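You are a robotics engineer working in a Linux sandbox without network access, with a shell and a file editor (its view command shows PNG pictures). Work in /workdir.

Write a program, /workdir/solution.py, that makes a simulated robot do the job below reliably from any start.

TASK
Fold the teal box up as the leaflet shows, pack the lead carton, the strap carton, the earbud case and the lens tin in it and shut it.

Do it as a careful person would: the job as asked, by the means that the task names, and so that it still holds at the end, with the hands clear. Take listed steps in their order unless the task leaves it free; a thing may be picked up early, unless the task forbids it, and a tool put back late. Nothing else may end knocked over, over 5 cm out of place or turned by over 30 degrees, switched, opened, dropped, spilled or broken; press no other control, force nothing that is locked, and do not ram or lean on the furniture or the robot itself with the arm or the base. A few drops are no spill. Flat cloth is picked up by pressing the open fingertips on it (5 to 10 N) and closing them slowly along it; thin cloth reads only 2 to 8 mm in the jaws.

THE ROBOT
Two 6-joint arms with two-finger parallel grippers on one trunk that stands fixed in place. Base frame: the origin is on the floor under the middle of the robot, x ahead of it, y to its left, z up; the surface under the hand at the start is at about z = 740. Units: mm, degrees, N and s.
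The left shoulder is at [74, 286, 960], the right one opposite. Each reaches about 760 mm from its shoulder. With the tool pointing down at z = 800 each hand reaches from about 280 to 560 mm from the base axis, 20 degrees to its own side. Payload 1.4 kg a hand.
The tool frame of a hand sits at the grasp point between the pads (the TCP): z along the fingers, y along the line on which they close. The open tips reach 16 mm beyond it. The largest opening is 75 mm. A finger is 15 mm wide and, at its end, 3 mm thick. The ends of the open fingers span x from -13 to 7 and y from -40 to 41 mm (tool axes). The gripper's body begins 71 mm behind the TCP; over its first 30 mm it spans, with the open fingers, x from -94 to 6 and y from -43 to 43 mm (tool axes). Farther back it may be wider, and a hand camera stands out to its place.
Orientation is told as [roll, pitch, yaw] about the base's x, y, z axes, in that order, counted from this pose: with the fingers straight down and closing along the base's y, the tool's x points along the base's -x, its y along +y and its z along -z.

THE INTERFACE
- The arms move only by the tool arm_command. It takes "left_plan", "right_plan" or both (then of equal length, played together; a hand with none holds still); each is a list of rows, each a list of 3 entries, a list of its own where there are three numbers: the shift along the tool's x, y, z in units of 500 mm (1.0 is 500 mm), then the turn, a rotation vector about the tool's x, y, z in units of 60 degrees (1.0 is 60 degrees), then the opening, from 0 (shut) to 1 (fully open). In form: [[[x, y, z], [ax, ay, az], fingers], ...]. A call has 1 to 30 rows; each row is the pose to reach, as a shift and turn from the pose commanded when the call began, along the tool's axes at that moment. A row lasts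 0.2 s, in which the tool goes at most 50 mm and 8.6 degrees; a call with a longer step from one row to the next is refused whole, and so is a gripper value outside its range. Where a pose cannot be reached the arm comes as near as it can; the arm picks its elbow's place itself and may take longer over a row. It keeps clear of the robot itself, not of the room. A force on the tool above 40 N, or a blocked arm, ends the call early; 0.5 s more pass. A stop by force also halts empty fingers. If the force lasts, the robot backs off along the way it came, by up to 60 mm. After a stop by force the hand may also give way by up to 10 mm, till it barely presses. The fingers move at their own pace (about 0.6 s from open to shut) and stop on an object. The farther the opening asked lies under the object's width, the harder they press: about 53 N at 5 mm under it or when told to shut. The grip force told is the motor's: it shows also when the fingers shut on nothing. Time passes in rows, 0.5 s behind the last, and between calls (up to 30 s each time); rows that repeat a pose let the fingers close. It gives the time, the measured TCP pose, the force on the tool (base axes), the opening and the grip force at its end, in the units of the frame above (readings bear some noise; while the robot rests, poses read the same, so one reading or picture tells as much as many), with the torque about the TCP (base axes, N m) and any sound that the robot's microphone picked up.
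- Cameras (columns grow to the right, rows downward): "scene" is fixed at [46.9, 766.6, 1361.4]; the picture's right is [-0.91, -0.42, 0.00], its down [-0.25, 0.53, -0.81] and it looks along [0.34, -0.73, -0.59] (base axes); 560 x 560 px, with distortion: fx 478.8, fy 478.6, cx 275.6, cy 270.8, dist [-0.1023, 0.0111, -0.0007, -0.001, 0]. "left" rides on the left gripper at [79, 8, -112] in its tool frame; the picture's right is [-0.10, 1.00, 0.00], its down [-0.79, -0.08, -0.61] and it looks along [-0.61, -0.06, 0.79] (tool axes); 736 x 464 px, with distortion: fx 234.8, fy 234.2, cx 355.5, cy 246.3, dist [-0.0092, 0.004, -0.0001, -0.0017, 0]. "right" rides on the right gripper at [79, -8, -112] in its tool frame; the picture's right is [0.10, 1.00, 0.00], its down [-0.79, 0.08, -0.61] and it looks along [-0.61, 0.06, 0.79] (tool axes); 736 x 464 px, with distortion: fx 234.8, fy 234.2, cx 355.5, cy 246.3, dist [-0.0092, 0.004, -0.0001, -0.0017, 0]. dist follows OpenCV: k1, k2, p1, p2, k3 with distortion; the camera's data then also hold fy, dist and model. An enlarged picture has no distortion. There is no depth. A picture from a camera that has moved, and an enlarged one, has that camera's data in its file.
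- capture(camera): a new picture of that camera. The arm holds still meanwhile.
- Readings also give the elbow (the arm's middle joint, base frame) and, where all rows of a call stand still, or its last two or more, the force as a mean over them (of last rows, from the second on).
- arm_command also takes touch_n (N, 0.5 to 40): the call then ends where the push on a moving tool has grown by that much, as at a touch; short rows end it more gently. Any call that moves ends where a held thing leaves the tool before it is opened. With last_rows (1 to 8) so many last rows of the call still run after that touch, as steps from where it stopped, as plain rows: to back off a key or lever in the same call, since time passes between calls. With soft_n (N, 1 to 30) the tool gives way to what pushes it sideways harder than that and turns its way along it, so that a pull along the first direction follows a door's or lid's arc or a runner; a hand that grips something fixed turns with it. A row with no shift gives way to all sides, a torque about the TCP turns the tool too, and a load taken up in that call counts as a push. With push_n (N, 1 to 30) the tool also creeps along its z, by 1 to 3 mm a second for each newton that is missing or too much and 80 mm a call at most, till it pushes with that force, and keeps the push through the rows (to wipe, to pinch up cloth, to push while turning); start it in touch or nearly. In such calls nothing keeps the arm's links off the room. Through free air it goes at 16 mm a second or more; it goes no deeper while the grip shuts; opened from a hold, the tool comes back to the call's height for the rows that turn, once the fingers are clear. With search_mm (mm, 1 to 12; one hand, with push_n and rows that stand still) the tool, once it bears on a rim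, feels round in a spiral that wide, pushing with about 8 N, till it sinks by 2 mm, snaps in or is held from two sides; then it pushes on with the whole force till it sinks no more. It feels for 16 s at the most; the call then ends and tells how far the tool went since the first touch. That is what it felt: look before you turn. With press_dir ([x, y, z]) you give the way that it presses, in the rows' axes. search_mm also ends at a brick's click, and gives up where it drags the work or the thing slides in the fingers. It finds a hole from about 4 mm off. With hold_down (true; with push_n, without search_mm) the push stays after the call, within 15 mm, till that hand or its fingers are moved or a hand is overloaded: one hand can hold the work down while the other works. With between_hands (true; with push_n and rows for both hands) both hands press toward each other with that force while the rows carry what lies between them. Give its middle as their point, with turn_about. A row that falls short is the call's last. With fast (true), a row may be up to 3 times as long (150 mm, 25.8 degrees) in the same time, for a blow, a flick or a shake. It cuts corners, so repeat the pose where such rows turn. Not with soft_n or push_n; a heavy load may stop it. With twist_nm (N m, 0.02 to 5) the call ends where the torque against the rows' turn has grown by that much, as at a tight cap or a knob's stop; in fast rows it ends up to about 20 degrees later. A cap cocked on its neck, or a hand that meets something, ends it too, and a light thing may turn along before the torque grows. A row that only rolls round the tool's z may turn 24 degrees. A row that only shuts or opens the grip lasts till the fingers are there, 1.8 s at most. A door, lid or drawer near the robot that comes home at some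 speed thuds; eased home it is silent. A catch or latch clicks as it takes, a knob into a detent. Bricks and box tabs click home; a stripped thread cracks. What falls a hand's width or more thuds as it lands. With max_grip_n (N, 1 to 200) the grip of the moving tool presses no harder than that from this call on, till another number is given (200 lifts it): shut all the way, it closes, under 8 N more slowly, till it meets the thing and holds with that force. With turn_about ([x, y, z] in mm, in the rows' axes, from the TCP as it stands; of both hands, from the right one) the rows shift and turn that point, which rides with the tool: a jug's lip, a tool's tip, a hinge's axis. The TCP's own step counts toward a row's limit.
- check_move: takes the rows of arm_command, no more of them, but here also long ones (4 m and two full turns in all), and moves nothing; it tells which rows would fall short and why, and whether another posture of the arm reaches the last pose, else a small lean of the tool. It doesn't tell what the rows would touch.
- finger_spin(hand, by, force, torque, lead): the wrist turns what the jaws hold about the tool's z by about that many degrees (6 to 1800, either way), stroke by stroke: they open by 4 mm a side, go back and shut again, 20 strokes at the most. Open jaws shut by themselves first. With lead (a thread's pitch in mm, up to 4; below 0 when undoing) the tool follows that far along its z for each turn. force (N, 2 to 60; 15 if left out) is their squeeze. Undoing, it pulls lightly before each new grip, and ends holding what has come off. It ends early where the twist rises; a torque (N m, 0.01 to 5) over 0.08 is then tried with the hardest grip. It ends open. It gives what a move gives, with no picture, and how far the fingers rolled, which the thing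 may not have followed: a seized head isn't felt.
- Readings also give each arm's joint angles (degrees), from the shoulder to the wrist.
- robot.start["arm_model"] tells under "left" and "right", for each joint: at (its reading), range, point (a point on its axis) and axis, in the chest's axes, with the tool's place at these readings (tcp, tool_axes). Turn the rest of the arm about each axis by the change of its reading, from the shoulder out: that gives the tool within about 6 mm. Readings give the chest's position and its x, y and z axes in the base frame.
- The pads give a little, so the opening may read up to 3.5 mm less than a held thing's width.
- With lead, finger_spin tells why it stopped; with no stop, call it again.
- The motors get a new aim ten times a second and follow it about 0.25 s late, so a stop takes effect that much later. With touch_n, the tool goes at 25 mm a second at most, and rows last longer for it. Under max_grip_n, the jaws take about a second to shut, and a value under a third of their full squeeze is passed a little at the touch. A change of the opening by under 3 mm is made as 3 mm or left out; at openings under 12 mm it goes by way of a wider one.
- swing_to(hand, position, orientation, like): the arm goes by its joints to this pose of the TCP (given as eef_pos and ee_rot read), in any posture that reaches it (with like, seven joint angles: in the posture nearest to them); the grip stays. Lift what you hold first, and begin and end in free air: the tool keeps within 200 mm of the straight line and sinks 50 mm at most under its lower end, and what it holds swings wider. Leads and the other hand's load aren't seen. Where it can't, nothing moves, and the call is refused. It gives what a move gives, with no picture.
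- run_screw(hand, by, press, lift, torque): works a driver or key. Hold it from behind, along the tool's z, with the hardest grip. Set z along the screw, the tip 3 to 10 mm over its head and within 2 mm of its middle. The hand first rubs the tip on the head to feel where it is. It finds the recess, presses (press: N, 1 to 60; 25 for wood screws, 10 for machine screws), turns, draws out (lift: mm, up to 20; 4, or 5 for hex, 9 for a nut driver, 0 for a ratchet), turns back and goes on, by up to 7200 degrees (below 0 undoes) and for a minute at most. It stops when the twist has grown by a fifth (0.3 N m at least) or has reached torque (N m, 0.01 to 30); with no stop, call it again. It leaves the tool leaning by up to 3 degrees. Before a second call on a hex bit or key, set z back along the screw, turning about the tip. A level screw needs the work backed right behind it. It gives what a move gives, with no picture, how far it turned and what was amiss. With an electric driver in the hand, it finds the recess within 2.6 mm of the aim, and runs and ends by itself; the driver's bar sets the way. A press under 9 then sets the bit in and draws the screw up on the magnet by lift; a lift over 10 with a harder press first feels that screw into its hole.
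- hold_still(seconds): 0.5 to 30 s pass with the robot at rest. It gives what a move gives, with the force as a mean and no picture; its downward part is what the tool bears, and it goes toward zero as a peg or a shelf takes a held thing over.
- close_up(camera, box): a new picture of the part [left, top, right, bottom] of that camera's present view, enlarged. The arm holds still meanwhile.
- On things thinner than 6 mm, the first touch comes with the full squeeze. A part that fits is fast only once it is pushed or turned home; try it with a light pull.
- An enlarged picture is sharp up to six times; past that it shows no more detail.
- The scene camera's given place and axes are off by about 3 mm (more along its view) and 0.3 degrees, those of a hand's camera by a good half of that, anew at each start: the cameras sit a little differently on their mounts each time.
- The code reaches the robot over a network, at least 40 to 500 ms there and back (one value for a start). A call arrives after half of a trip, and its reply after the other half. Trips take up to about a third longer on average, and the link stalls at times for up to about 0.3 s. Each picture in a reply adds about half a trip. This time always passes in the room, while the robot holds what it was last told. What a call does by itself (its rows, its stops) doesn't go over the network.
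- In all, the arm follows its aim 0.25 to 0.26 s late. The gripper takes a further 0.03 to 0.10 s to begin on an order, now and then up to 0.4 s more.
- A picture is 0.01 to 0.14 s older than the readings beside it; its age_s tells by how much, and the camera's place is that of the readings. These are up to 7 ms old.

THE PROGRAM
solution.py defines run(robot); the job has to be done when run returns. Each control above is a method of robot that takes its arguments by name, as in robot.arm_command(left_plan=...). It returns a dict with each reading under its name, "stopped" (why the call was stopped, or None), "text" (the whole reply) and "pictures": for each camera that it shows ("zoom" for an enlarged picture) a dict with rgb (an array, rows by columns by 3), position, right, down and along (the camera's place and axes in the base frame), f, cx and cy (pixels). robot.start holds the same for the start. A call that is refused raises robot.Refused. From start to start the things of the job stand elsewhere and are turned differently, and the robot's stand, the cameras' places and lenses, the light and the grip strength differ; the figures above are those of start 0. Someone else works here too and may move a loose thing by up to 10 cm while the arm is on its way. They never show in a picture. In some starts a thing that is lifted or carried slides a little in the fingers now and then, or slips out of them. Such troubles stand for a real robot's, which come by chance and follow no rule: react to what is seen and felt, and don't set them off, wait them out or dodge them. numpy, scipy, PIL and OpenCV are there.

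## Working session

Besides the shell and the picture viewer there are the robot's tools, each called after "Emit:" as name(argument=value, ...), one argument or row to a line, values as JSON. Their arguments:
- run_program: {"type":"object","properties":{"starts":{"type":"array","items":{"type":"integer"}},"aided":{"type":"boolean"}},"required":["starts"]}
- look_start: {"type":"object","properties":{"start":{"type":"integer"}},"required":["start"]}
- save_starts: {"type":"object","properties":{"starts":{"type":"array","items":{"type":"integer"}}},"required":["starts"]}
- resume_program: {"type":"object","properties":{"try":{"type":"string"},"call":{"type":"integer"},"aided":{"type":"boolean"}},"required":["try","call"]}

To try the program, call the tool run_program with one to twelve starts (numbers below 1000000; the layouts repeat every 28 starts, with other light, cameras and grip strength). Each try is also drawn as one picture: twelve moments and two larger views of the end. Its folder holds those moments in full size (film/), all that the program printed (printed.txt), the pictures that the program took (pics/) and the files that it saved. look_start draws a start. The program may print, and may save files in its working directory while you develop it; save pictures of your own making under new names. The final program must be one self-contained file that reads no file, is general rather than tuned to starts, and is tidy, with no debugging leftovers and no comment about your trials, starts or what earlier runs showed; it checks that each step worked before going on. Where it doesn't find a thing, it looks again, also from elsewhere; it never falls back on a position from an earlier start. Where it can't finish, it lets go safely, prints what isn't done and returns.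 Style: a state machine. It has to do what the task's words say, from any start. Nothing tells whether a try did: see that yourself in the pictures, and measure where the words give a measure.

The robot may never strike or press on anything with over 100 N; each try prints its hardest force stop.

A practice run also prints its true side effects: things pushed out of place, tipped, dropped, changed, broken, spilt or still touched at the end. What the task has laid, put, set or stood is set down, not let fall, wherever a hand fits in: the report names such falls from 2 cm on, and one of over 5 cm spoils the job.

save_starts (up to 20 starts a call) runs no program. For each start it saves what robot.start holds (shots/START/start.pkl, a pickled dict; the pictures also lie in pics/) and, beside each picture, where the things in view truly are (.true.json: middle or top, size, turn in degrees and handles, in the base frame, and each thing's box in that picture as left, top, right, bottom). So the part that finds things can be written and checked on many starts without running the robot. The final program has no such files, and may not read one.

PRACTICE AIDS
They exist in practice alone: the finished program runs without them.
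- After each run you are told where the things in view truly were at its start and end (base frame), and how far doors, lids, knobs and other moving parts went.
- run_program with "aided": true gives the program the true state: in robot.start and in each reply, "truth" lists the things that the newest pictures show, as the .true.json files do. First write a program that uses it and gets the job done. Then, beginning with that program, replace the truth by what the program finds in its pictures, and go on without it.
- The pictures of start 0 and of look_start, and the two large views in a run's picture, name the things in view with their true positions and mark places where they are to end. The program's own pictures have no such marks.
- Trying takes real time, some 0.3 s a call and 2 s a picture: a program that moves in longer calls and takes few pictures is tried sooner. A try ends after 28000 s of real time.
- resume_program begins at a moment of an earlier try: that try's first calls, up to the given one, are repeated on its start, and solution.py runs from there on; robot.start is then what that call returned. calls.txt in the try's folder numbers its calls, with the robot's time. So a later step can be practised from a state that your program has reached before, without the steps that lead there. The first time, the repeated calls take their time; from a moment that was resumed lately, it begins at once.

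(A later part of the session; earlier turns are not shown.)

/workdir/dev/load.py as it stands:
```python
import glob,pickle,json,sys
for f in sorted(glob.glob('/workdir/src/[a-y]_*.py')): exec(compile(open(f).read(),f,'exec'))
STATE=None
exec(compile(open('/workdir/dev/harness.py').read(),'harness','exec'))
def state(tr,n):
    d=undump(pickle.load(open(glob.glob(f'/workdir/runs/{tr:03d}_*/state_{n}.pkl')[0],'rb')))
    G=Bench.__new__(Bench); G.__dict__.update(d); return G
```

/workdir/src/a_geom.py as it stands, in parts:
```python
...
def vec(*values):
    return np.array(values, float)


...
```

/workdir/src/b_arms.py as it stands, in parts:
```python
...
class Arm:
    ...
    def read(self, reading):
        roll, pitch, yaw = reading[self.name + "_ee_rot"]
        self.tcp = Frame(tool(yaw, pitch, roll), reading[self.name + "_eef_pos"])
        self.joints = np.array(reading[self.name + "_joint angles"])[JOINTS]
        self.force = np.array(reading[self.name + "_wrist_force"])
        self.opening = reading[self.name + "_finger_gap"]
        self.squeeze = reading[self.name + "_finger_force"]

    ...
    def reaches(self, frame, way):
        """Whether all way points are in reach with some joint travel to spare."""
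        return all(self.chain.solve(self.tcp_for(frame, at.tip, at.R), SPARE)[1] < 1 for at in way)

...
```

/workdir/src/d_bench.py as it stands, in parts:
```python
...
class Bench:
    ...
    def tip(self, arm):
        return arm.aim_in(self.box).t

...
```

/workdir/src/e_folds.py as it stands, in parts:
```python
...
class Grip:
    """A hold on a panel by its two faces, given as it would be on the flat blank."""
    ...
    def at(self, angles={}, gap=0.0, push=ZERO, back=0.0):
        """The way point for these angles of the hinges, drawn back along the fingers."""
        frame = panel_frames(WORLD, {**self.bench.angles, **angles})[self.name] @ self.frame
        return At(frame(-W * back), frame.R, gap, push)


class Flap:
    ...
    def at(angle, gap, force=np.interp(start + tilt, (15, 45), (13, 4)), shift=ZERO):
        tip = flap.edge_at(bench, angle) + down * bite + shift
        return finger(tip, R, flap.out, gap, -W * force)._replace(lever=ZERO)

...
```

Emit:
resume_program(
  try="073_start26",
  call=314,
  aided=true,
)

```text
start 26: the program ran to its end; ended at 629 s after 17 calls; force stops 0; side effects: none; picture: runs/075_start26/film.png
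truly, at the start (base frame, mm): teal box middle [451.0, 101.0, 741.0], turned 1.0 degrees; lead carton middle [348.0, -240.0, 750.0], turned 31.0 degrees; teal box inside top [451.0, 102.0, 743.0], turned 1.0 degrees; strap carton middle [307.0, -84.0, 748.0], turned 18.0 degrees; earbud case middle [502.0, -375.0, 750.0], turned 60.0 degrees; lens tin middle [497.0, -198.0, 749.0], turned 52.0 degrees; teal box left front ear middle [331.0, -5.0, 741.0], turned to -0.0 degrees (shut 90.0, open 0.0); teal box left side middle [328.0, 98.0, 741.0], turned to 0.0 degrees (shut 90.0, open 0.0); teal box front wall middle [454.0, -3.0, 741.0], turned to -0.0 degrees (shut 90.0, open 0.0); teal box left back ear middle [326.0, 200.0, 741.0], turned to 0.0 degrees (shut 90.0, open 0.0); teal box wall top middle [455.0, -32.0, 741.0], turned to -0.0 degrees (shut 90.0, open 0.0); teal box inner wall middle [455.0, -62.0, 741.0], turned to -0.0 degrees (shut 90.0, open 0.0); teal box back wall middle [449.0, 204.0, 741.0], turned to -0.0 degrees (shut 90.0, open 0.0); yellow lead middle [337.0, -535.0, 742.0]; small yellow plug middle [457.0, -511.0, 744.0], turned -90.0 degrees; teal box left lid wing middle [334.0, 302.0, 741.0], turned to 0.0 degrees (shut 90.0, open 0.0)
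truly, at the end (base frame, mm): teal box middle [377.0, 3.0, 741.0], turned -7.0 degrees; lead carton middle [348.0, -240.0, 750.0], turned 31.0 degrees; teal box inside top [378.0, 5.0, 743.0], turned -7.0 degrees; strap carton middle [234.0, -187.0, 748.0], turned -9.0 degrees; earbud case middle [502.0, -375.0, 750.0], turned 60.0 degrees; lens tin middle [497.0, -198.0, 749.0], turned 52.0 degrees; teal box left lid wing middle [293.0, 221.0, 742.0], turned to 0.2 degrees (shut 90.0, open 0.0); teal box lid flap middle [416.0, 296.0, 742.0], turned to 0.1 degrees (shut 90.0, open 0.0); teal box lid middle [403.0, 203.0, 742.0], turned to -0.4 degrees (shut 90.0, open 0.0); yellow lead middle [337.0, -535.0, 742.0]; teal box left back ear middle [320.0, 86.0, 768.0], turned to 87.7 degrees (shut 90.0, open 0.0); small yellow plug middle [457.0, -511.0, 744.0], turned -90.0 degrees; teal box back wall middle [391.0, 106.0, 742.0], turned to 0.3 degrees (shut 90.0, open 0.0); teal box wall top middle [368.0, -70.0, 795.0], turned to 89.1 degrees (shut 90.0, open 0.0); teal box right lid wing middle [515.0, 192.0, 742.0], turned to 0.1 degrees (shut 90.0, open 0.0); large yellow plug middle [458.0, -559.0, 744.0], turned -90.0 degrees
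truly, parts that move: teal box left front ear turns from 90 (shut) to 0 (open) degrees: -0 at the start, -0 to 90.2 on the way, 89.6 at the end; teal box left side turns from 90 (shut) to 0 (open) degrees: 0 at the start, 0 to 89.3 on the way, 89.3 at the end; teal box front wall turns from 90 (shut) to 0 (open) degrees: -0 at the start, -0 to 90.5 on the way, 89.5 at the end; teal box left back ear turns from 90 (shut) to 0 (open) degrees: 0 at the start, 0 to 87.7 on the way, 87.7 at the end; teal box wall top turns from 90 (shut) to 0 (open) degrees: -0 at the start, -0 to 90.5 on the way, 89.1 at the end; teal box inner wall turns from 90 (shut) to 0 (open) degrees: -0 at the start, -0 to 109.7 on the way, 90.1 at the end; teal box back wall turns from 90 (shut) to 0 (open) degrees: -0 at the start, -0 to 0.3 on the way, 0.3 at the end; teal box left lid wing turns from 90 (shut) to 0 (open) degrees: 0 at the start, 0 to 0.2 on the way, 0.2 at the end
[316] pinch [] ['stopped', 'text', 'clock', 'truth', 'pictures'] front=90 top=70 inner=110 LS=88 LFE=90 LBE=88 RS=88 RFE=90 RBE=83 [377   4 741] -7.0 
    r tip [-70.2 -77.7  14.7] err [-5.2 -4.3 -0.3] [-0.3  1.9  0.4] F [ 1.4  1.1 31.8] gap 8.5 57.1 q [32 55 83 63 72 36] [-0.2  0.7  0.   1.2 -0.7 -0.9]
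[318] loose ['heard: click, click'] ['stopped', 'text', 'clock', 'heard', 'truth', 'pictures'] front=90 top=89 inner=91 LS=89 LFE=90 LBE=88 RS=89 RFE=90 RBE=83 [377   3 741] -7.0 
    r tip [-69.9 -78.9  12.2] err [-4.9 -5.5 -2.8] [-0.8  1.6  0.3] F [-0.2  0.9 31.6] gap 12.5 0.2 q [32 55 83 62 73 36] [-0.2  0.9  0.1  0.9 -0.2 -0.7]
[320] pinch [] ['stopped', 'text', 'clock', 'truth', 'pictures'] front=90 top=90 inner=91 LS=89 LFE=90 LBE=88 RS=89 RFE=90 RBE=83 [377   3 741] -7.0 
    r tip [-69.6 -78.1  12.4] err [-4.6 -4.7 -2.6] [-0.6  1.6  0.4] F [ 0.2  1.4 30.2] gap 8.8 57.0 q [32 55 83 62 73 36] [-0.2  0.8  0.1  0.8 -0.3 -0.8]
[322] loose [] ['stopped', 'text', 'clock', 'truth', 'pictures'] front=90 top=90 inner=90 LS=89 LFE=90 LBE=88 RS=89 RFE=90 RBE=83 [377   3 741] -7.0 
    r tip [-69.5 -79.1  11.6] err [-4.5 -5.7 -3.4] [-1.2  1.3  0.1] F [-0.6  1.2 31. ] gap 12.8 0.0 q [32 55 83 62 73 37] [-0.1  0.8  0.2  0.8  0.3 -0.2]
[324] up front=90 top=89 inner=90 LS=89 LFE=90 LBE=88 RS=89 RBE=83 [377   3 741] -7.0 
[328] r 190 0.88 inner=108 | true front=90 top=89 inner=90 LS=89 LFE=90 LBE=88 RS=89 RFE=90 RBE=83 [377   3 741] -7.0 
[331]  front=90 top=89 LFE=90 LBE=88 [377   3 741] -7.0 
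MARK  331
```

```bash
cd /workdir; cat > dev/t15.py <<'E'
exec(open('/workdir/dev/load.py').read())
G=state(75,331); R=G.right; L=G.left; print(G.box.t,G.box.yaw,G.angles)
for lean in (0,15,30,45):
  g=Grip(G,'flap',vec(0,303),V,-U,lean); print('lean',lean)
  for b in (0,15,30,45,55,65,75):
    l=b*.65
    print('  ',b,g.at({'back':b,'lid':l,'flap':0}).tip.round(),[e for e in range(30,131,10) if L.reaches(G.box,[g.at({'back':b,'lid':l,'flap':e-b-l})])])
E
python3 dev/t15.py
```

```text
[373.7  21.6 740. ] -7.487749091590237 {'front': 90, 'top': 80, 'inner': np.float64(108.0), 'back': 0.0, 'lid': 0.0, 'flap': 0.0, 'left side': 88, 'left wing': 0.0, 'left front ear': np.float64(90.0), 'left back ear': np.float64(88.0), 'right side': np.float64(87.91897071974006), 'right wing': 0.0, 'right front ear': np.float64(80.0), 'right back ear': np.float64(92.0)}
lean 0
   0 [  0. 303.   1.] [40, 50, 60, 70, 80, 90, 100, 110, 120, 130]
   15 [  0. 285.  88.] [40, 50, 60, 70, 80, 90, 100, 110, 120, 130]
   30 [  0. 235. 160.] [40, 50, 60, 70, 80, 90, 100, 110, 120]
   45 [  0. 161. 206.] [40, 50, 60, 70, 80, 90]
   55 [  0. 105. 218.] [30, 40, 50, 60, 70, 80]
   65 [  0.  48. 215.] [30, 40, 50, 60, 70, 80]
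   75 [  0.  -6. 197.] [30, 40, 50, 60, 70]
lean 15
   0 [  0. 303.   1.] [30, 40, 50, 60, 70, 80, 90, 100, 110, 120, 130]
   15 [  0. 285.  88.] [30, 40, 50, 60, 70, 80, 90, 100, 110, 120, 130]
   30 [  0. 235. 160.] [30, 40, 50, 60, 70, 80, 90, 100, 110, 120, 130]
   45 [  0. 161. 206.] [30, 40, 50, 60, 70, 80, 90, 100, 110, 120]
   55 [  0. 105. 218.] [30, 40, 50, 60, 70, 80, 90, 100, 110]
   65 [  0.  48. 215.] [30, 40, 50, 60, 70, 80, 90, 100]
   75 [  0.  -6. 197.] [30, 40, 50, 60, 70, 80, 90]
lean 30
   0 [  0. 303.   1.] [30, 40, 50, 60, 70, 80, 90, 100, 110, 120, 130]
   15 [  0. 285.  88.] [30, 40, 50, 60, 70, 80, 90, 100, 110, 120, 130]
   30 [  0. 235. 160.] [30, 40, 50, 60, 70, 80, 90, 100, 110, 120, 130]
   45 [  0. 161. 206.] [30, 40, 50, 60, 70, 80, 90, 100, 110, 120, 130]
   55 [  0. 105. 218.] [30, 40, 50, 60, 70, 80, 90, 100, 110, 120, 130]
   65 [  0.  48. 215.] [30, 40, 50, 60, 70, 80, 90, 100, 110, 120]
   75 [  0.  -6. 197.] [30, 40, 50, 60, 70, 80, 90, 100, 110]
lean 45
   0 [  0. 303.   1.] [30, 40, 50, 60, 70, 80, 90, 100, 110, 120, 130]
   15 [  0. 285.  88.] [30, 40, 50, 60, 70, 80, 90, 100, 110, 120, 130]
   30 [  0. 235. 160.] [30, 40, 50, 60, 70, 80, 90, 100, 110, 120, 130]
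   45 [  0. 161. 206.] [30, 40, 50, 60, 70, 80, 90, 100, 110, 120, 130]
   55 [  0. 105. 218.] [30, 40, 50, 60, 70, 80, 90, 100, 110, 120, 130]
   65 [  0.  48. 215.] [30, 40, 50, 60, 70, 80, 90, 100, 110, 120, 130]
   75 [  0.  -6. 197.] [30, 40, 50, 60, 70, 80, 90, 100, 110, 120, 130]
```

```bash
cd /workdir; ls; wc -l src/*.py dev/*.py; cat src/a_geom.py src/b_arms.py
```

```text
dev
pics
runs
shots
solution.py
src
start0
tmp
    99 src/a_geom.py
   240 src/b_arms.py
   260 src/c_sight.py
   155 src/d_bench.py
   214 src/e_folds.py
    15 dev/e1.py
    13 dev/e10.py
    17 dev/e11.py
    27 dev/e12.py
    51 dev/e13.py
    21 dev/e14.py
    23 dev/e15.py
    26 dev/e16.py
    18 dev/e17.py
    23 dev/e18.py
    28 dev/e19.py
    10 dev/e2.py
    14 dev/e20.py
    34 dev/e21.py
    46 dev/e22.py
    34 dev/e23.py
     8 dev/e24.py
     7 dev/e25.py
    28 dev/e26.py
    17 dev/e27.py
    19 dev/e28.py
    16 dev/e29.py
    18 dev/e3.py
    27 dev/e30.py
    18 dev/e31.py
    27 dev/e32.py
    15 dev/e33.py
    12 dev/e4.py
    17 dev/e5.py
    15 dev/e6.py
    15 dev/e7.py
    22 dev/e8.py
    22 dev/e9.py
    50 dev/fit0.py
    88 dev/harness.py
   104 dev/lib0.py
    69 dev/lib1.py
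     7 dev/load.py
     6 dev/mk.py
     2 dev/model0.py
    23 dev/p1.py
    22 dev/p2.py
    22 dev/p3.py
    20 dev/p4.py
    16 dev/rect.py
    16 dev/sheet.py
    17 dev/sum.py
    17 dev/t1.py
    24 dev/t10.py
     8 dev/t11.py
    30 dev/t12.py
    22 dev/t13.py
    15 dev/t14.py
     7 dev/t15.py
    19 dev/t2.py
    11 dev/t3.py
    15 dev/t4.py
    23 dev/t5.py
    13 dev/t6.py
    24 dev/t7.py
    23 dev/t8.py
    13 dev/t9.py
    15 dev/top.py
    11 dev/tops.py
  2423 total
from collections import namedtuple
from itertools import product

import cv2
import numpy as np
from scipy.ndimage import map_coordinates
from scipy.spatial.transform import Rotation

TABLE_Z = 740.0
U, V, W = np.eye(3)
ZERO = np.zeros(3)
TOOL_DOWN = np.diag([-1.0, 1.0, -1.0])
HANDS = ("left", "right")


class Trouble(Exception):
    """A step cannot be done or did not work."""


# ---------------------------------------------------------------- geometry

def vec(*values):
    return np.array(values, float)


def unit(a):
    return a / np.linalg.norm(a)


def sin(deg):
    return np.sin(np.radians(deg))


def cos(deg):
    return np.cos(np.radians(deg))


def wrap(deg, period=360.0):
    return (deg + period / 2) % period - period / 2


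def from_rotvec(deg):
    return cv2.Rodrigues(np.radians(np.asarray(deg, float)))[0]


def to_rotvec(R):
    return np.degrees(Rotation.from_matrix(R).as_rotvec())


def turn(axis, deg):
    return from_rotvec(unit(np.asarray(axis, float)) * deg)


def heading(direction):
    return np.degrees(np.arctan2(direction[1], direction[0]))


def tool(yaw, pitch=0.0, roll=0.0):
    """Tool axes for the angles in which the robot reads its orientation."""
    return turn(W, yaw) @ turn(V, pitch) @ turn(U, roll) @ TOOL_DOWN


class Frame:
    """A rigid placement: local coordinates to outer ones."""

    def __init__(self, R=np.eye(3), t=ZERO):
        self.R, self.t = np.array(R, float), np.array(t, float)

    def __call__(self, points):
        return np.asarray(points, float) @ self.R.T + self.t

    def __matmul__(self, other):
        return Frame(self.R @ other.R, self(other.t))

    def inverse(self):
        return Frame(self.R.T, -self.R.T @ self.t)

    @staticmethod
    def about(point, R):
        return Frame(R, point - R @ point)

    @staticmethod
    def on_table(x, y, yaw):
        return Frame(turn(W, yaw), (x, y, TABLE_Z))

    @property
    def yaw(self):
        return heading(self.R[:, 0])


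def apart(a, b):
    """Distance and angle between two frames."""
    return np.linalg.norm(b.t - a.t), np.linalg.norm(to_rotvec(b.R @ a.R.T))


def between(a, b, share):
    return Frame(from_rotvec(share * to_rotvec(b.R @ a.R.T)) @ a.R, a.t + share * (b.t - a.t))


# -------------------------------------------------------------------- arms

JOINTS = [0, 1, 3, 4, 5, 6]                       # the readings that belong to moving joints
JOINT_PLAY = vec(0.27, 1.05, 0.8, 0.78, 0.78, 0.75)  # degrees by which friction holds a joint back
JOINT_SAG = vec(0.0, 0.1, 0.17, 0.05, 0.1, 0.0)
JOINT_STIFFNESS = vec(80, 80, 80, 11, 11, 11)     # N m / rad
STRAIGHT_ELBOW = 30.0
SPARE = vec(5, 5, 26, 6, 6, 6)                    # joint travel that a plan leaves unused
MOST_BEND = vec(105, 23)                          # mm and degrees by which a command may lead the tool
TIP = 16.0                                        # fingertips beyond the TCP
OPEN = 75.0

# A way point: the middle between the fingertips, the tool axes, the opening, the force that the
# hand is to exert and its point of attack seen from that middle. None keeps the last value.
At = namedtuple("At", "tip R gap push lever", defaults=(None, None, None, None, ZERO))


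class Chain:
    """Kinematics of one arm, from the model that the robot tells."""

    def __init__(self, model, chest):
        self.zero = np.array(model["at"])[JOINTS]
        self.low, self.high = np.array(model["range"], float)[JOINTS].T
        self.low[2] = STRAIGHT_ELBOW
        self.points = chest(np.array(model["point"])[JOINTS])
        self.axes = np.array([unit(chest.R @ a) for a in np.array(model["axis"])[JOINTS]])
        axes = Rotation.from_matrix(np.array(model["tool_axes"]).T).as_matrix()
        self.tcp = chest @ Frame(axes, model["tcp"])

    def forward(self, q):
        """The TCP's frame, and each joint's point and axis."""
        R, t, points, axes = np.eye(3), ZERO, [], []
        for point, axis, angle in zip(self.points, self.axes, q - self.zero):
            points.append(R @ point + t)
            axes.append(R @ axis)
            Q = from_rotvec(axis * angle)
            R, t = R @ Q, t + R @ (point - Q @ point)
        return Frame(R, t) @ self.tcp, np.array(points), np.array(axes)

    def inverse(self, goal, q, margin=1.0):
        """Joint angles near q for a TCP frame, and how far they miss it."""
        for _ in range(30):
            tcp, points, axes = self.forward(q)
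            miss = np.r_[goal.t - tcp.t, np.radians(to_rotvec(goal.R @ tcp.R.T)) * 200]
            if np.linalg.norm(miss) < 0.1:
                break
            J = np.vstack([np.cross(axes, tcp.t - points).T, axes.T * 200])
            step = np.degrees(np.linalg.solve(J.T @ J + 25 * np.eye(6), J.T @ miss))
            q = np.clip(q + step * min(1, 20 / np.abs(step).max()), self.low + margin, self.high - np.minimum(margin, 6))
        return q, np.linalg.norm(miss)

    def solve(self, goal, margin=1.0):
        """Like inverse, from the usual elbow-up posture."""
        shoulder = self.points[0]
        bearing = heading(goal.t - shoulder)
        roll = wrap(heading(goal.R[:, 1]) - 90 - bearing)
        mirror = np.sign(shoulder[1])
        return self.inverse(goal, vec(-mirror * bearing, 40, 95, 35, 90, np.clip(mirror * roll, -110, 110)), margin)


class Arm:
    """One arm: what it is meant to do, what it was told, and what it reads."""

    def __init__(self, name, reading):
        self.name = name
        chest = Frame(np.array(reading["chest axes"]).T, reading["chest position"])
        self.chain = Chain(reading["arm_model"][name], chest)
        self.error = Frame()        # base frame to this arm's own idea of it
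        self.gap = OPEN
        self.read(reading)
        self.start_over()

    def read(self, reading):
        roll, pitch, yaw = reading[self.name + "_ee_rot"]
        self.tcp = Frame(tool(yaw, pitch, roll), reading[self.name + "_eef_pos"])
        self.joints = np.array(reading[self.name + "_joint angles"])[JOINTS]
        self.force = np.array(reading[self.name + "_wrist_force"])
        self.opening = reading[self.name + "_finger_gap"]
        self.squeeze = reading[self.name + "_finger_force"]

    def start_over(self):
        self.told, self.aim = self.tcp, self.joints
        self.sense, self.trim, self.load = np.zeros(6), np.zeros(6), np.zeros(6)

    def tip_in(self, frame, tcp=None):
        """The frame of the fingertips' middle, as measured, in the given frame."""
        return (self.error @ frame).inverse() @ (tcp or self.tcp) @ Frame(t=W * TIP)

    def aim_in(self, frame):
        return self.tip_in(frame, self.chain.forward(self.aim)[0])

    def tcp_for(self, frame, tip, R):
        return self.error @ frame @ Frame(R, tip - TIP * R[:, 2])

    def row(self, q, load, gap):
        """The pose to tell so that the soft, sticky joints come to q and exert the load."""
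        self.sense = np.clip(self.sense + (q - self.aim) / 0.12, -1, 1)
        self.aim, self.load, self.gap = q, load, gap
        tcp, points, axes = self.chain.forward(q)
        torque = np.cross(axes, (tcp(W * TIP) - points) / 1000) @ load[:3] + axes @ load[3:]
        bend = np.degrees(torque / JOINT_STIFFNESS)
        bend /= max(1.0, *(apart(tcp, self.chain.forward(q + bend)[0]) / MOST_BEND))
        told = q + JOINT_PLAY * self.sense - JOINT_SAG + self.trim + bend
        return self.chain.forward(np.clip(told, self.chain.low + 0.5, self.chain.high - 0.5))[0], gap

    def stations(self, frame, way):
        """Fingertip frame, load and opening: now and at each way point."""
        result = [(self.aim_in(frame), self.load, self.gap)]
        for at in way:
            now, load, gap = result[-1]
            if at.push is not None:
                load = np.r_[frame.R @ at.push, frame.R @ np.cross(at.lever, at.push) / 1000]
            result.append((Frame(now.R if at.R is None else at.R, now.t if at.tip is None else at.tip),
                           load, gap if at.gap is None else at.gap))
        return result

    def along(self, frame, stations, counts):
        """Joint angles, loads and openings for straight lines between the stations."""
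        q, steps = self.aim, []
        for (now, load, gap), (goal, new_load, new_gap), count in zip(stations, stations[1:], counts):
            for s in np.arange(1, count + 1) / count:
                tip = between(now, goal, s)
                q, miss = self.chain.inverse(self.tcp_for(frame, tip.t, tip.R), q)
                if miss > 6:
                    raise Trouble(f"the {self.name} hand cannot reach {frame(tip.t).round()}")
                steps.append((q, load + s * (new_load - load), gap + s * (new_gap - gap) if new_gap else 0.0))
        return steps

    def reaches(self, frame, way):
        """Whether all way points are in reach with some joint travel to spare."""
        return all(self.chain.solve(self.tcp_for(frame, at.tip, at.R), SPARE)[1] < 1 for at in way)

    def across(self, frame, at):
        """The same for a swing by the joints, through free air."""
        goal = self.tcp_for(frame, at.tip, at.R)
        q, miss = self.chain.solve(goal)
        if miss > 6:
            raise Trouble(f"the {self.name} hand cannot reach {goal.t.round()}")
        count = int(np.ceil(max(np.abs(q - self.aim) / vec(4, 4, 4, 6, 6, 7)) + 1e-6))
        gap = self.gap if at.gap is None else at.gap
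        return [(self.aim + s * (q - self.aim), np.zeros(6), gap) for s in np.arange(1, count + 1) / count]


class Arms:
    """Sends the motions of both arms and takes their pictures."""

    def __init__(self, robot):
        self.robot = robot
        self.left, self.right = (Arm(name, robot.start) for name in HANDS)

    def call(self, control, **arguments):
        reply = getattr(self.robot, control)(**arguments)
        if "left_eef_pos" in reply:
            self.left.read(reply)
            self.right.read(reply)
        return reply

    def move(self, frame, ways, speed=20.0, spin=6.0, **options):
        """Lead the arms of the dict through their way points, in step; speeds are per row."""
        stations = {arm: arm.stations(frame, way) for arm, way in ways.items()}
        counts = np.ones(max(map(len, ways.values())), int)
        for own in stations.values():
            for k, ((now, load, _), (goal, new_load, _)) in enumerate(zip(own, own[1:])):
                shift, swing = apart(now, goal)
                rows = max(shift / speed, swing / spin, np.linalg.norm((new_load - load)[:3]) / 5)
                counts[k] = max(counts[k], np.ceil(rows - 1e-3))
        self.play({arm: arm.along(frame, own, counts) for arm, own in stations.items()}, **options)

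    def swing(self, frame, goals):
        self.play({arm: arm.across(frame, at) for arm, at in goals.items()})

    def settle(self, arm):
        """Take out what the joints' friction has left of a move."""
        miss = arm.aim - arm.joints
        off = np.abs(miss) > vec(0.12, 0.12, 0.15, 0.35, 0.35, 0.6)
        if off.any():
            onward = off & (miss * arm.sense > 0.9 * np.abs(miss))
            arm.trim = np.where(onward, miss, 0.0)
            arm.sense = np.where(off, np.sign(miss), arm.sense)
            self.play({arm: [(arm.aim, arm.load, arm.gap)] * 2})
            arm.trim = np.zeros(6)

    def insist(self, arm, most):
        """Push on, by so many newtons at most, till the fingertips are where they are meant to be."""
        aim, points, axes = arm.chain.forward(arm.aim)
        levers = np.cross(axes, aim(W * TIP) - points)
        give = levers.T @ (levers / JOINT_STIFFNESS[:, None]) / 1000
        more = np.linalg.solve(give, aim(W * TIP) - arm.tcp(W * TIP))
        more /= max(1.0, np.linalg.norm(more) / most)
        self.play({arm: [(arm.aim, arm.load + np.r_[more, ZERO], arm.gap)] * 2})

    def play(self, steps, **options):
        rows = self.short_rows({arm: [arm.row(*step) for step in own] for arm, own in self.eased(steps).items()})
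        for first in range(0, len(rows), 30):
            part, plans = rows[first:first + 30], {}
            for arm in steps:
                back = arm.told.inverse()
                plans[arm.name + "_plan"] = [[(back(pose.t) / 500).tolist(), (to_rotvec(back.R @ pose.R) / 60).tolist(),
                                              float(np.clip(gap / OPEN, 0, 1))]
                                             for pose, gap in (row[arm] for row in part)]
                arm.told = part[-1][arm][0]
            reply = self.call("arm_command", **plans, **options)
            if reply["stopped"] or "out of reach" in reply["text"]:
                for arm in steps:
                    arm.start_over()
                why = [line for line in reply["text"].splitlines() if "out of reach" in line]
                raise Trouble(f"a move ended early: {reply['stopped'] or why[0]}")

    @staticmethod
    def eased(steps):
        """The steps, divided where a stretched arm would move its joints fast under a load."""
        last, result = {arm: (arm.aim, arm.load) for arm in steps}, {arm: [] for arm in steps}
        for k in range(max(map(len, steps.values()))):
            goal = {arm: own[min(k, len(own) - 1)] for arm, own in steps.items()}
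            count = 1 + int(max(np.abs(q - last[arm][0])[1:3].max() / np.interp(q[2], (60, 100), (1.0, 3.5))
                                * (np.linalg.norm(load[:3]) > 8) for arm, (q, load, _) in goal.items()))
            for arm, (q, load, gap) in goal.items():
                result[arm] += [(q + s * (last[arm][0] - q), load + s * (last[arm][1] - load), gap)
                                for s in np.arange(count)[::-1] / count]
                last[arm] = q, load
        return result

    @staticmethod
    def short_rows(poses):
        """Rows for all arms together, none longer than the robot takes them."""
        last, rows = {arm: arm.told for arm in poses}, []
        for k in range(max(map(len, poses.values()))):
            goal = {arm: own[min(k, len(own) - 1)] for arm, own in poses.items()}
            count = int(np.max([vec(*apart(last[arm], goal[arm][0])) / (48, 8.4) for arm in poses])) + 1
            rows += [{arm: (between(last[arm], pose, s), gap) for arm, (pose, gap) in goal.items()}
                     for s in np.arange(1, count + 1) / count]
            last = {arm: pose for arm, (pose, _) in goal.items()}
        return rows

    def picture(self, camera, box=None):
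        if box is None:
            return Picture(self.call("capture", camera=camera)["pictures"][camera])
        return Picture(self.call("close_up", camera=camera, box=[float(b) for b in box])["pictures"]["zoom"])
```

```bash
cd /workdir; cat src/c_sight.py
```

```text
# ----------------------------------------------------------------- pictures

class Picture:
    """A picture with its camera."""

    def __init__(self, data):
        self.rgb = data["rgb"]
        self.height, self.width = self.rgb.shape[:2]
        self.camera = Frame(np.array([data["right"], data["down"], data["along"]]).T, data["position"])
        self.focal = vec(data["f"], data.get("fy", data["f"]))
        self.centre = vec(data["cx"], data["cy"])
        self.dist = np.array(data.get("dist", np.zeros(5)), float)
        smooth = cv2.GaussianBlur(self.rgb.astype(np.float32), (0, 0), 0.6)
        self.teal = (smooth[..., 1:].mean(-1) - smooth[..., 0]) / (smooth.mean(-1) + 12)

    def project(self, points):
        local = (np.asarray(points, float) - self.camera.t) @ self.camera.R
        depth = np.maximum(local[..., 2], 1.0)
        x, y = local[..., 0] / depth, local[..., 1] / depth
        k1, k2, p1, p2, k3 = self.dist
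        r2 = x * x + y * y
        k = 1 + k1 * r2 + k2 * r2 ** 2 + k3 * r2 ** 3
        bent = np.stack([x * k + 2 * p1 * x * y + p2 * (r2 + 2 * x * x),
                         y * k + p1 * (r2 + 2 * y * y) + 2 * p2 * x * y], -1)
        return np.where((r2 < 4)[..., None], bent * self.focal + self.centre, -1e4)

    def rays(self, pixels):
        K = np.array([[self.focal[0], 0, self.centre[0]], [0, self.focal[1], self.centre[1]], [0, 0, 1]])
        flat = cv2.undistortPoints(np.asarray(pixels, float).reshape(-1, 1, 2), K, self.dist)[:, 0]
        return np.c_[flat, np.ones(len(flat))] @ self.camera.R.T

    def holds(self, pixels, border=3):
        x, y = pixels[..., 0], pixels[..., 1]
        return (x > border) & (x < self.width - border) & (y > border) & (y < self.height - border)

    @staticmethod
    def sample(image, pixels):
        return map_coordinates(image, [pixels[..., 1], pixels[..., 0]], order=1, mode="nearest")


# ------------------------------------------------------------------ the box
# Box frame: u across the blank, v towards the lid, w up from the table; origin under the
# middle of the bottom. Panels are given as they lie in the flat blank.

CARD = 2.7


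class Panel:
    def __init__(self, parent, hinge, outward, outline, creases, holes=()):
        self.parent, self.outward = parent, outward
        self.hinge = vec(*hinge, CARD / 2)
        self.axis = np.cross(outward, W)
        self.outline = np.array(outline, float)
        self.length = ((self.outline - hinge) @ outward[:2]).max()
        rim = np.array(self.rim_of(self.outline, creases, 1)
                       + [point for hole in holes for point in self.rim_of(np.array(hole), (), -1)])
        self.rim, self.normals, self.on_crease = rim[:, :3], rim[:, 3:6], rim[:, 6] > 0
        self.corner = self.outline.min(0) - 2
        self.mask = np.zeros(((self.outline.max(0) - self.corner + 2) * 2).astype(int)[::-1], np.uint8)
        cv2.fillPoly(self.mask, [np.round((np.array(line) - self.corner) * 2).astype(np.int32)
                                 for line in (outline, *holes)], 1)

    @staticmethod
    def rim_of(line, creases, side):
        ends = np.roll(line, -1, 0)
        side = side * np.sign((line[:, 0] * ends[:, 1] - line[:, 1] * ends[:, 0]).sum())
        rim = []
        for index, (a, b) in enumerate(zip(line, ends)):
            size = np.linalg.norm(b - a)
            along = (b - a) / size
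            rim += [(*(a + along * s), CARD / 2, side * along[1], -side * along[0], 0, index in creases)
                    for s in np.arange(2.5, size - 2.5, 4.0)]
        return rim

    def covers(self, points):
        cell = np.round((points[..., :2] - self.corner) * 2).astype(int)
        return self.mask[np.clip(cell[..., 1], 0, self.mask.shape[0] - 1),
                         np.clip(cell[..., 0], 0, self.mask.shape[1] - 1)] > 0


def blank_panels():
    def both(half):
        return half + [(-u, v) for u, v in half[::-1]]

    slots = [[(s * 34.7, -73.5), (s * 71.3, -73.5), (s * 71.3, -69), (s * 34.7, -69)] for s in (-1, 1)]
    panels = {
        "bottom": Panel(None, (0, 0), V, both([(96.6, -76.7), (96.6, 76.6)]), (0, 1, 2, 3), slots),
        "front": Panel("bottom", (0, -76.7), -V, both([(97, -76.7), (97, -129.7)]), (1, 3)),
        "top": Panel("front", (0, -129.7), -V, both([(93.2, -129.7), (93.2, -136.3)]), (1, 3)),
        "inner": Panel("top", (0, -136.3), -V, both([(93, -136.3), (90.3, -187.5), (70, -187.5), (68, -190.5),
                                                    (37, -190.5), (35.5, -187.5)]), (11,)),
        "back": Panel("bottom", (0, 76.6), V, both([(96, 76.6), (96, 129.7)]), (1, 3)),
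        "lid": Panel("back", (0, 129.7), V, both([(92.3, 129.7), (92.3, 272.6)]), (0, 1, 2, 3)),
        "flap": Panel("lid", (0, 272.6), V, both([(86.5, 272.6), (75, 314.5)]), (3,)),
    }
    wing = [(92.3, 135), (98, 136.5), (108.5, 141), (118.5, 151), (127.5, 165), (136.3, 183), (136.3, 245.7),
            (92.3, 263)]
    ear = [(98.7, 73.3), (146.7, 73.3), (146.7, 114), (136.8, 132.6), (98.7, 132.6)]
    for s, side in ((-1, "left"), (1, "right")):
        panels[f"{side} side"] = Panel("bottom", (s * 96.6, 0), s * U, [
            (s * 96.6, -73.3), (s * 148.5, -73.3), (s * 148.5, 73.3), (s * 96.6, 73.3)], (0, 2, 3))
        panels[f"{side} wing"] = Panel("lid", (s * 92.3, 210), s * U, [(s * u, v) for u, v in wing], (7,))
        for e, end in ((-1, "front"), (1, "back")):
            panels[f"{side} {end} ear"] = Panel(f"{side} side", (s * 122, e * 73.3), e * V,
                                                [(s * u, e * v) for u, v in ear], (0,))
    return panels


PANELS = blank_panels()
HINGES = [name for name in PANELS if name != "bottom"]
RIM_PANEL = np.concatenate([[k] * len(p.rim) for k, p in enumerate(PANELS.values())])
RIM_CREASE = np.concatenate([p.on_crease for p in PANELS.values()])


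def panel_frames(pose, angles):
    """For each panel, where its points in the flat blank have got to."""
    frames = {"bottom": pose}
    for name in HINGES:
        panel = PANELS[name]
        frames[name] = frames[panel.parent] @ Frame.about(panel.hinge, turn(panel.axis, angles[name]))
    return frames


def card_in_the_way(frames, eye, points):
    """Per panel and point: where the ray from the eye meets the panel, 1 being the point itself."""
    hits = np.full((len(PANELS), len(points)), np.inf)
    for k, (name, panel) in enumerate(PANELS.items()):
        back = frames[name].inverse()
        start = back(eye)
        ray = back(points) - start
        share = (CARD / 2 - start[2]) / np.where(np.abs(ray[:, 2]) < 1e-6, 1e-6, ray[:, 2])
        met = (share > 0) & (share < 50)
        met[met] = panel.covers(start + share[met, None] * ray[met])
        hits[k, met] = share[met]
    return hits


Rim = namedtuple("Rim", "points pixels across panel")


def visible_rim(picture, frames):
    """The points of the card's rim at which the picture should change from teal to something else."""
    eye = picture.camera.t
    points, normals, faces = [], [], []
    for name, panel in PANELS.items():
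        frame = frames[name]
        face = frame.R[:, 2] * np.sign((eye - frame(panel.hinge)) @ frame.R[:, 2])
        points.append(frame(panel.rim) + face * CARD / 2)
        normals.append(panel.normals @ frame.R.T)
        faces.append(np.tile(face, (len(panel.rim), 1)))
    points, normals, faces = map(np.concatenate, (points, normals, faces))
    sight = eye - points
    distance = np.linalg.norm(sight, axis=1)
    sight /= distance[:, None]
    pixels = picture.project(points)
    tangent = picture.project(points + np.cross(faces, normals)) - pixels
    across = tangent[:, ::-1] * (1, -1) / (np.linalg.norm(tangent, axis=1)[:, None] + 1e-9)
    stretch = ((picture.project(points + normals) - pixels) * across).sum(1)
    across *= np.sign(stretch)[:, None]
    scale = picture.focal[0] / distance
    facing, cut = (faces * sight).sum(1), (normals * sight).sum(1)
    beyond = points + normals * np.clip(1.6 / (np.abs(stretch) + 1e-6), 1.2, 12)[:, None] - faces * CARD / 2
    hits = card_in_the_way(frames, eye, np.r_[points - normals - faces * CARD / 2, beyond])
    hits[RIM_PANEL, np.arange(len(points))] = np.inf
    hidden, behind = hits.min(0).reshape(2, -1)
    shows_cut = ~RIM_CREASE & (cut * CARD * scale > 1.2) & (behind > 1.01)
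    good = picture.holds(pixels) & (hidden > 0.995) & (facing > 0.12) & (np.isinf(behind) | shows_cut)
    return Rim(points[good], pixels[good], across[good], RIM_PANEL[good])


def find_edges(picture, rim, reach):
    """For each rim point, the offset in pixels to the nearest change from teal to brown, or nan."""
    offsets = np.arange(-reach - 3, reach + 4.01, 0.5)
    profile = picture.sample(picture.teal, rim.pixels[:, None] + rim.across[:, None] * offsets[:, None])
    drop = profile[:, 4:-8] - profile[:, 8:-4]
    before, at, after = drop[:, :-2], drop[:, 1:-1], drop[:, 2:]
    outside = np.lib.stride_tricks.sliding_window_view(profile[:, 7:-1], 7, axis=1)
    low, last = outside.min(-1), outside[..., -1]
    not_grey = (low < -0.12) | (last > low + 0.12)
    edge = (at >= before) & (at > after) & (at > 0.17) & (profile[:, 3:-11] > 0.3) & not_grey
    places = offsets[7:-7]
    nearest = np.where(edge, np.abs(places), np.inf).argmin(1)
    pick = np.arange(len(nearest)), nearest
    curve = np.minimum(before[pick] - 2 * at[pick] + after[pick], -1e-6)
    return np.where(edge[pick], places[nearest] + 0.25 * (before[pick] - after[pick]) / curve, np.nan)


def unveiled(picture, rim):
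    """Which rim points are not behind the grey robot."""
    inside = picture.sample(picture.teal, rim.pixels - 2 * rim.across)
    outside = picture.sample(picture.teal, rim.pixels + 2 * rim.across)
    return (inside > 0.3) | (inside < -0.15) | (outside < -0.15)


def moved_by(name):
    """Which panels turn with a hinge."""
    def below(panel):
        return panel is not None and (panel == name or below(PANELS[panel].parent))
    return np.array([below(panel) for panel in PANELS])


MOVED_BY = {name: moved_by(name) for name in HINGES}
Fit = namedtuple("Fit", "pose angles matched share")


def fit_box(picture, pose, angles, loose=(), ignore=(), reaches=(24, 16, 10, 6, 4, 3, 2)):
    """Fit the box's pose, and the loose hinges' angles, to the edges in a picture."""
    angles, first, total = dict(angles), dict(angles), np.zeros(6)
    ignored = np.any([MOVED_BY[name] for name in ignore] + [np.zeros(len(PANELS), bool)], 0)
    for reach in reaches:
        for _ in range(2):
            frames = panel_frames(pose, angles)
            rim = visible_rim(picture, frames)
            rim = Rim(*(part[~ignored[rim.panel]] for part in rim))
            offsets = find_edges(picture, rim, reach)
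            found = ~np.isnan(offsets)
            if found.sum() < 12:
                return Fit(pose, angles, 0, 0.0)
            points, pixels, across, panel = (part[found] for part in rim)
            offsets, middle = offsets[found], points.mean(0)
            motions = [np.tile(axis, (len(points), 1)) for axis in np.eye(3)]
            motions += [np.cross(axis, points - middle) * np.radians(1) for axis in np.eye(3)]
            for name in loose:
                frame, own = frames[name], PANELS[name]
                motions.append(np.cross(frame.R @ own.axis, points - frame(own.hinge))
                               * np.radians(1) * MOVED_BY[name][panel, None])
            J = np.array([((picture.project(points + 0.1 * m) - pixels) * across).sum(1) * 10 for m in motions]).T
            doubt = np.r_[25, 25, 6, 2, 2, 8, np.full(len(loose), 10.0)]
            prior = (reach / doubt) ** 2
            gone = np.r_[total, [angles[name] - first[name] for name in loose]]
            step = np.zeros(len(doubt))
            for _ in range(3):
                weight = 1 / (1 + ((offsets - J @ step) / (reach / 4)) ** 2)
                step = np.linalg.solve(J.T @ (J * weight[:, None]) + np.diag(prior),
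                                       J.T @ (weight * offsets) - prior * gone)
            total += step[:6]
            pose = Frame(t=step[:3]) @ Frame.about(middle, from_rotvec(step[3:6])) @ pose
            for name, change in zip(loose, step[6:]):
                angles[name] += change
    matched = int((np.abs(offsets) < 1.2).sum())
    return Fit(pose, angles, matched, matched / max(matched, unveiled(picture, rim).sum(), 1))


def agreement(picture, pose, angles, reach=3):
    """Rim points that the picture confirms, less those that it refutes."""
    rim = visible_rim(picture, panel_frames(pose, angles))
    closeness = np.nan_to_num(1 - (find_edges(picture, rim, reach) / (reach + 1)) ** 2)
    return closeness.sum() - 0.5 * ((closeness == 0) & unveiled(picture, rim)).sum()


def measure_box(picture, pose, angles, ranges):
    """Like fit_box, for hinges of which no more is known than a range of angles."""
    pose, angles = fit_box(picture, pose, angles, ignore=ranges).pose, dict(angles)
    for name, (low, high) in ranges.items():
        expected = angles[name]
        angles[name] = max(np.arange(low, high + 1, 2.0), key=lambda angle: agreement(
            picture, pose, {**angles, name: angle}) - 0.03 * abs(angle - expected))
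    return fit_box(picture, pose, angles, list(ranges), reaches=(4, 3, 2))
```

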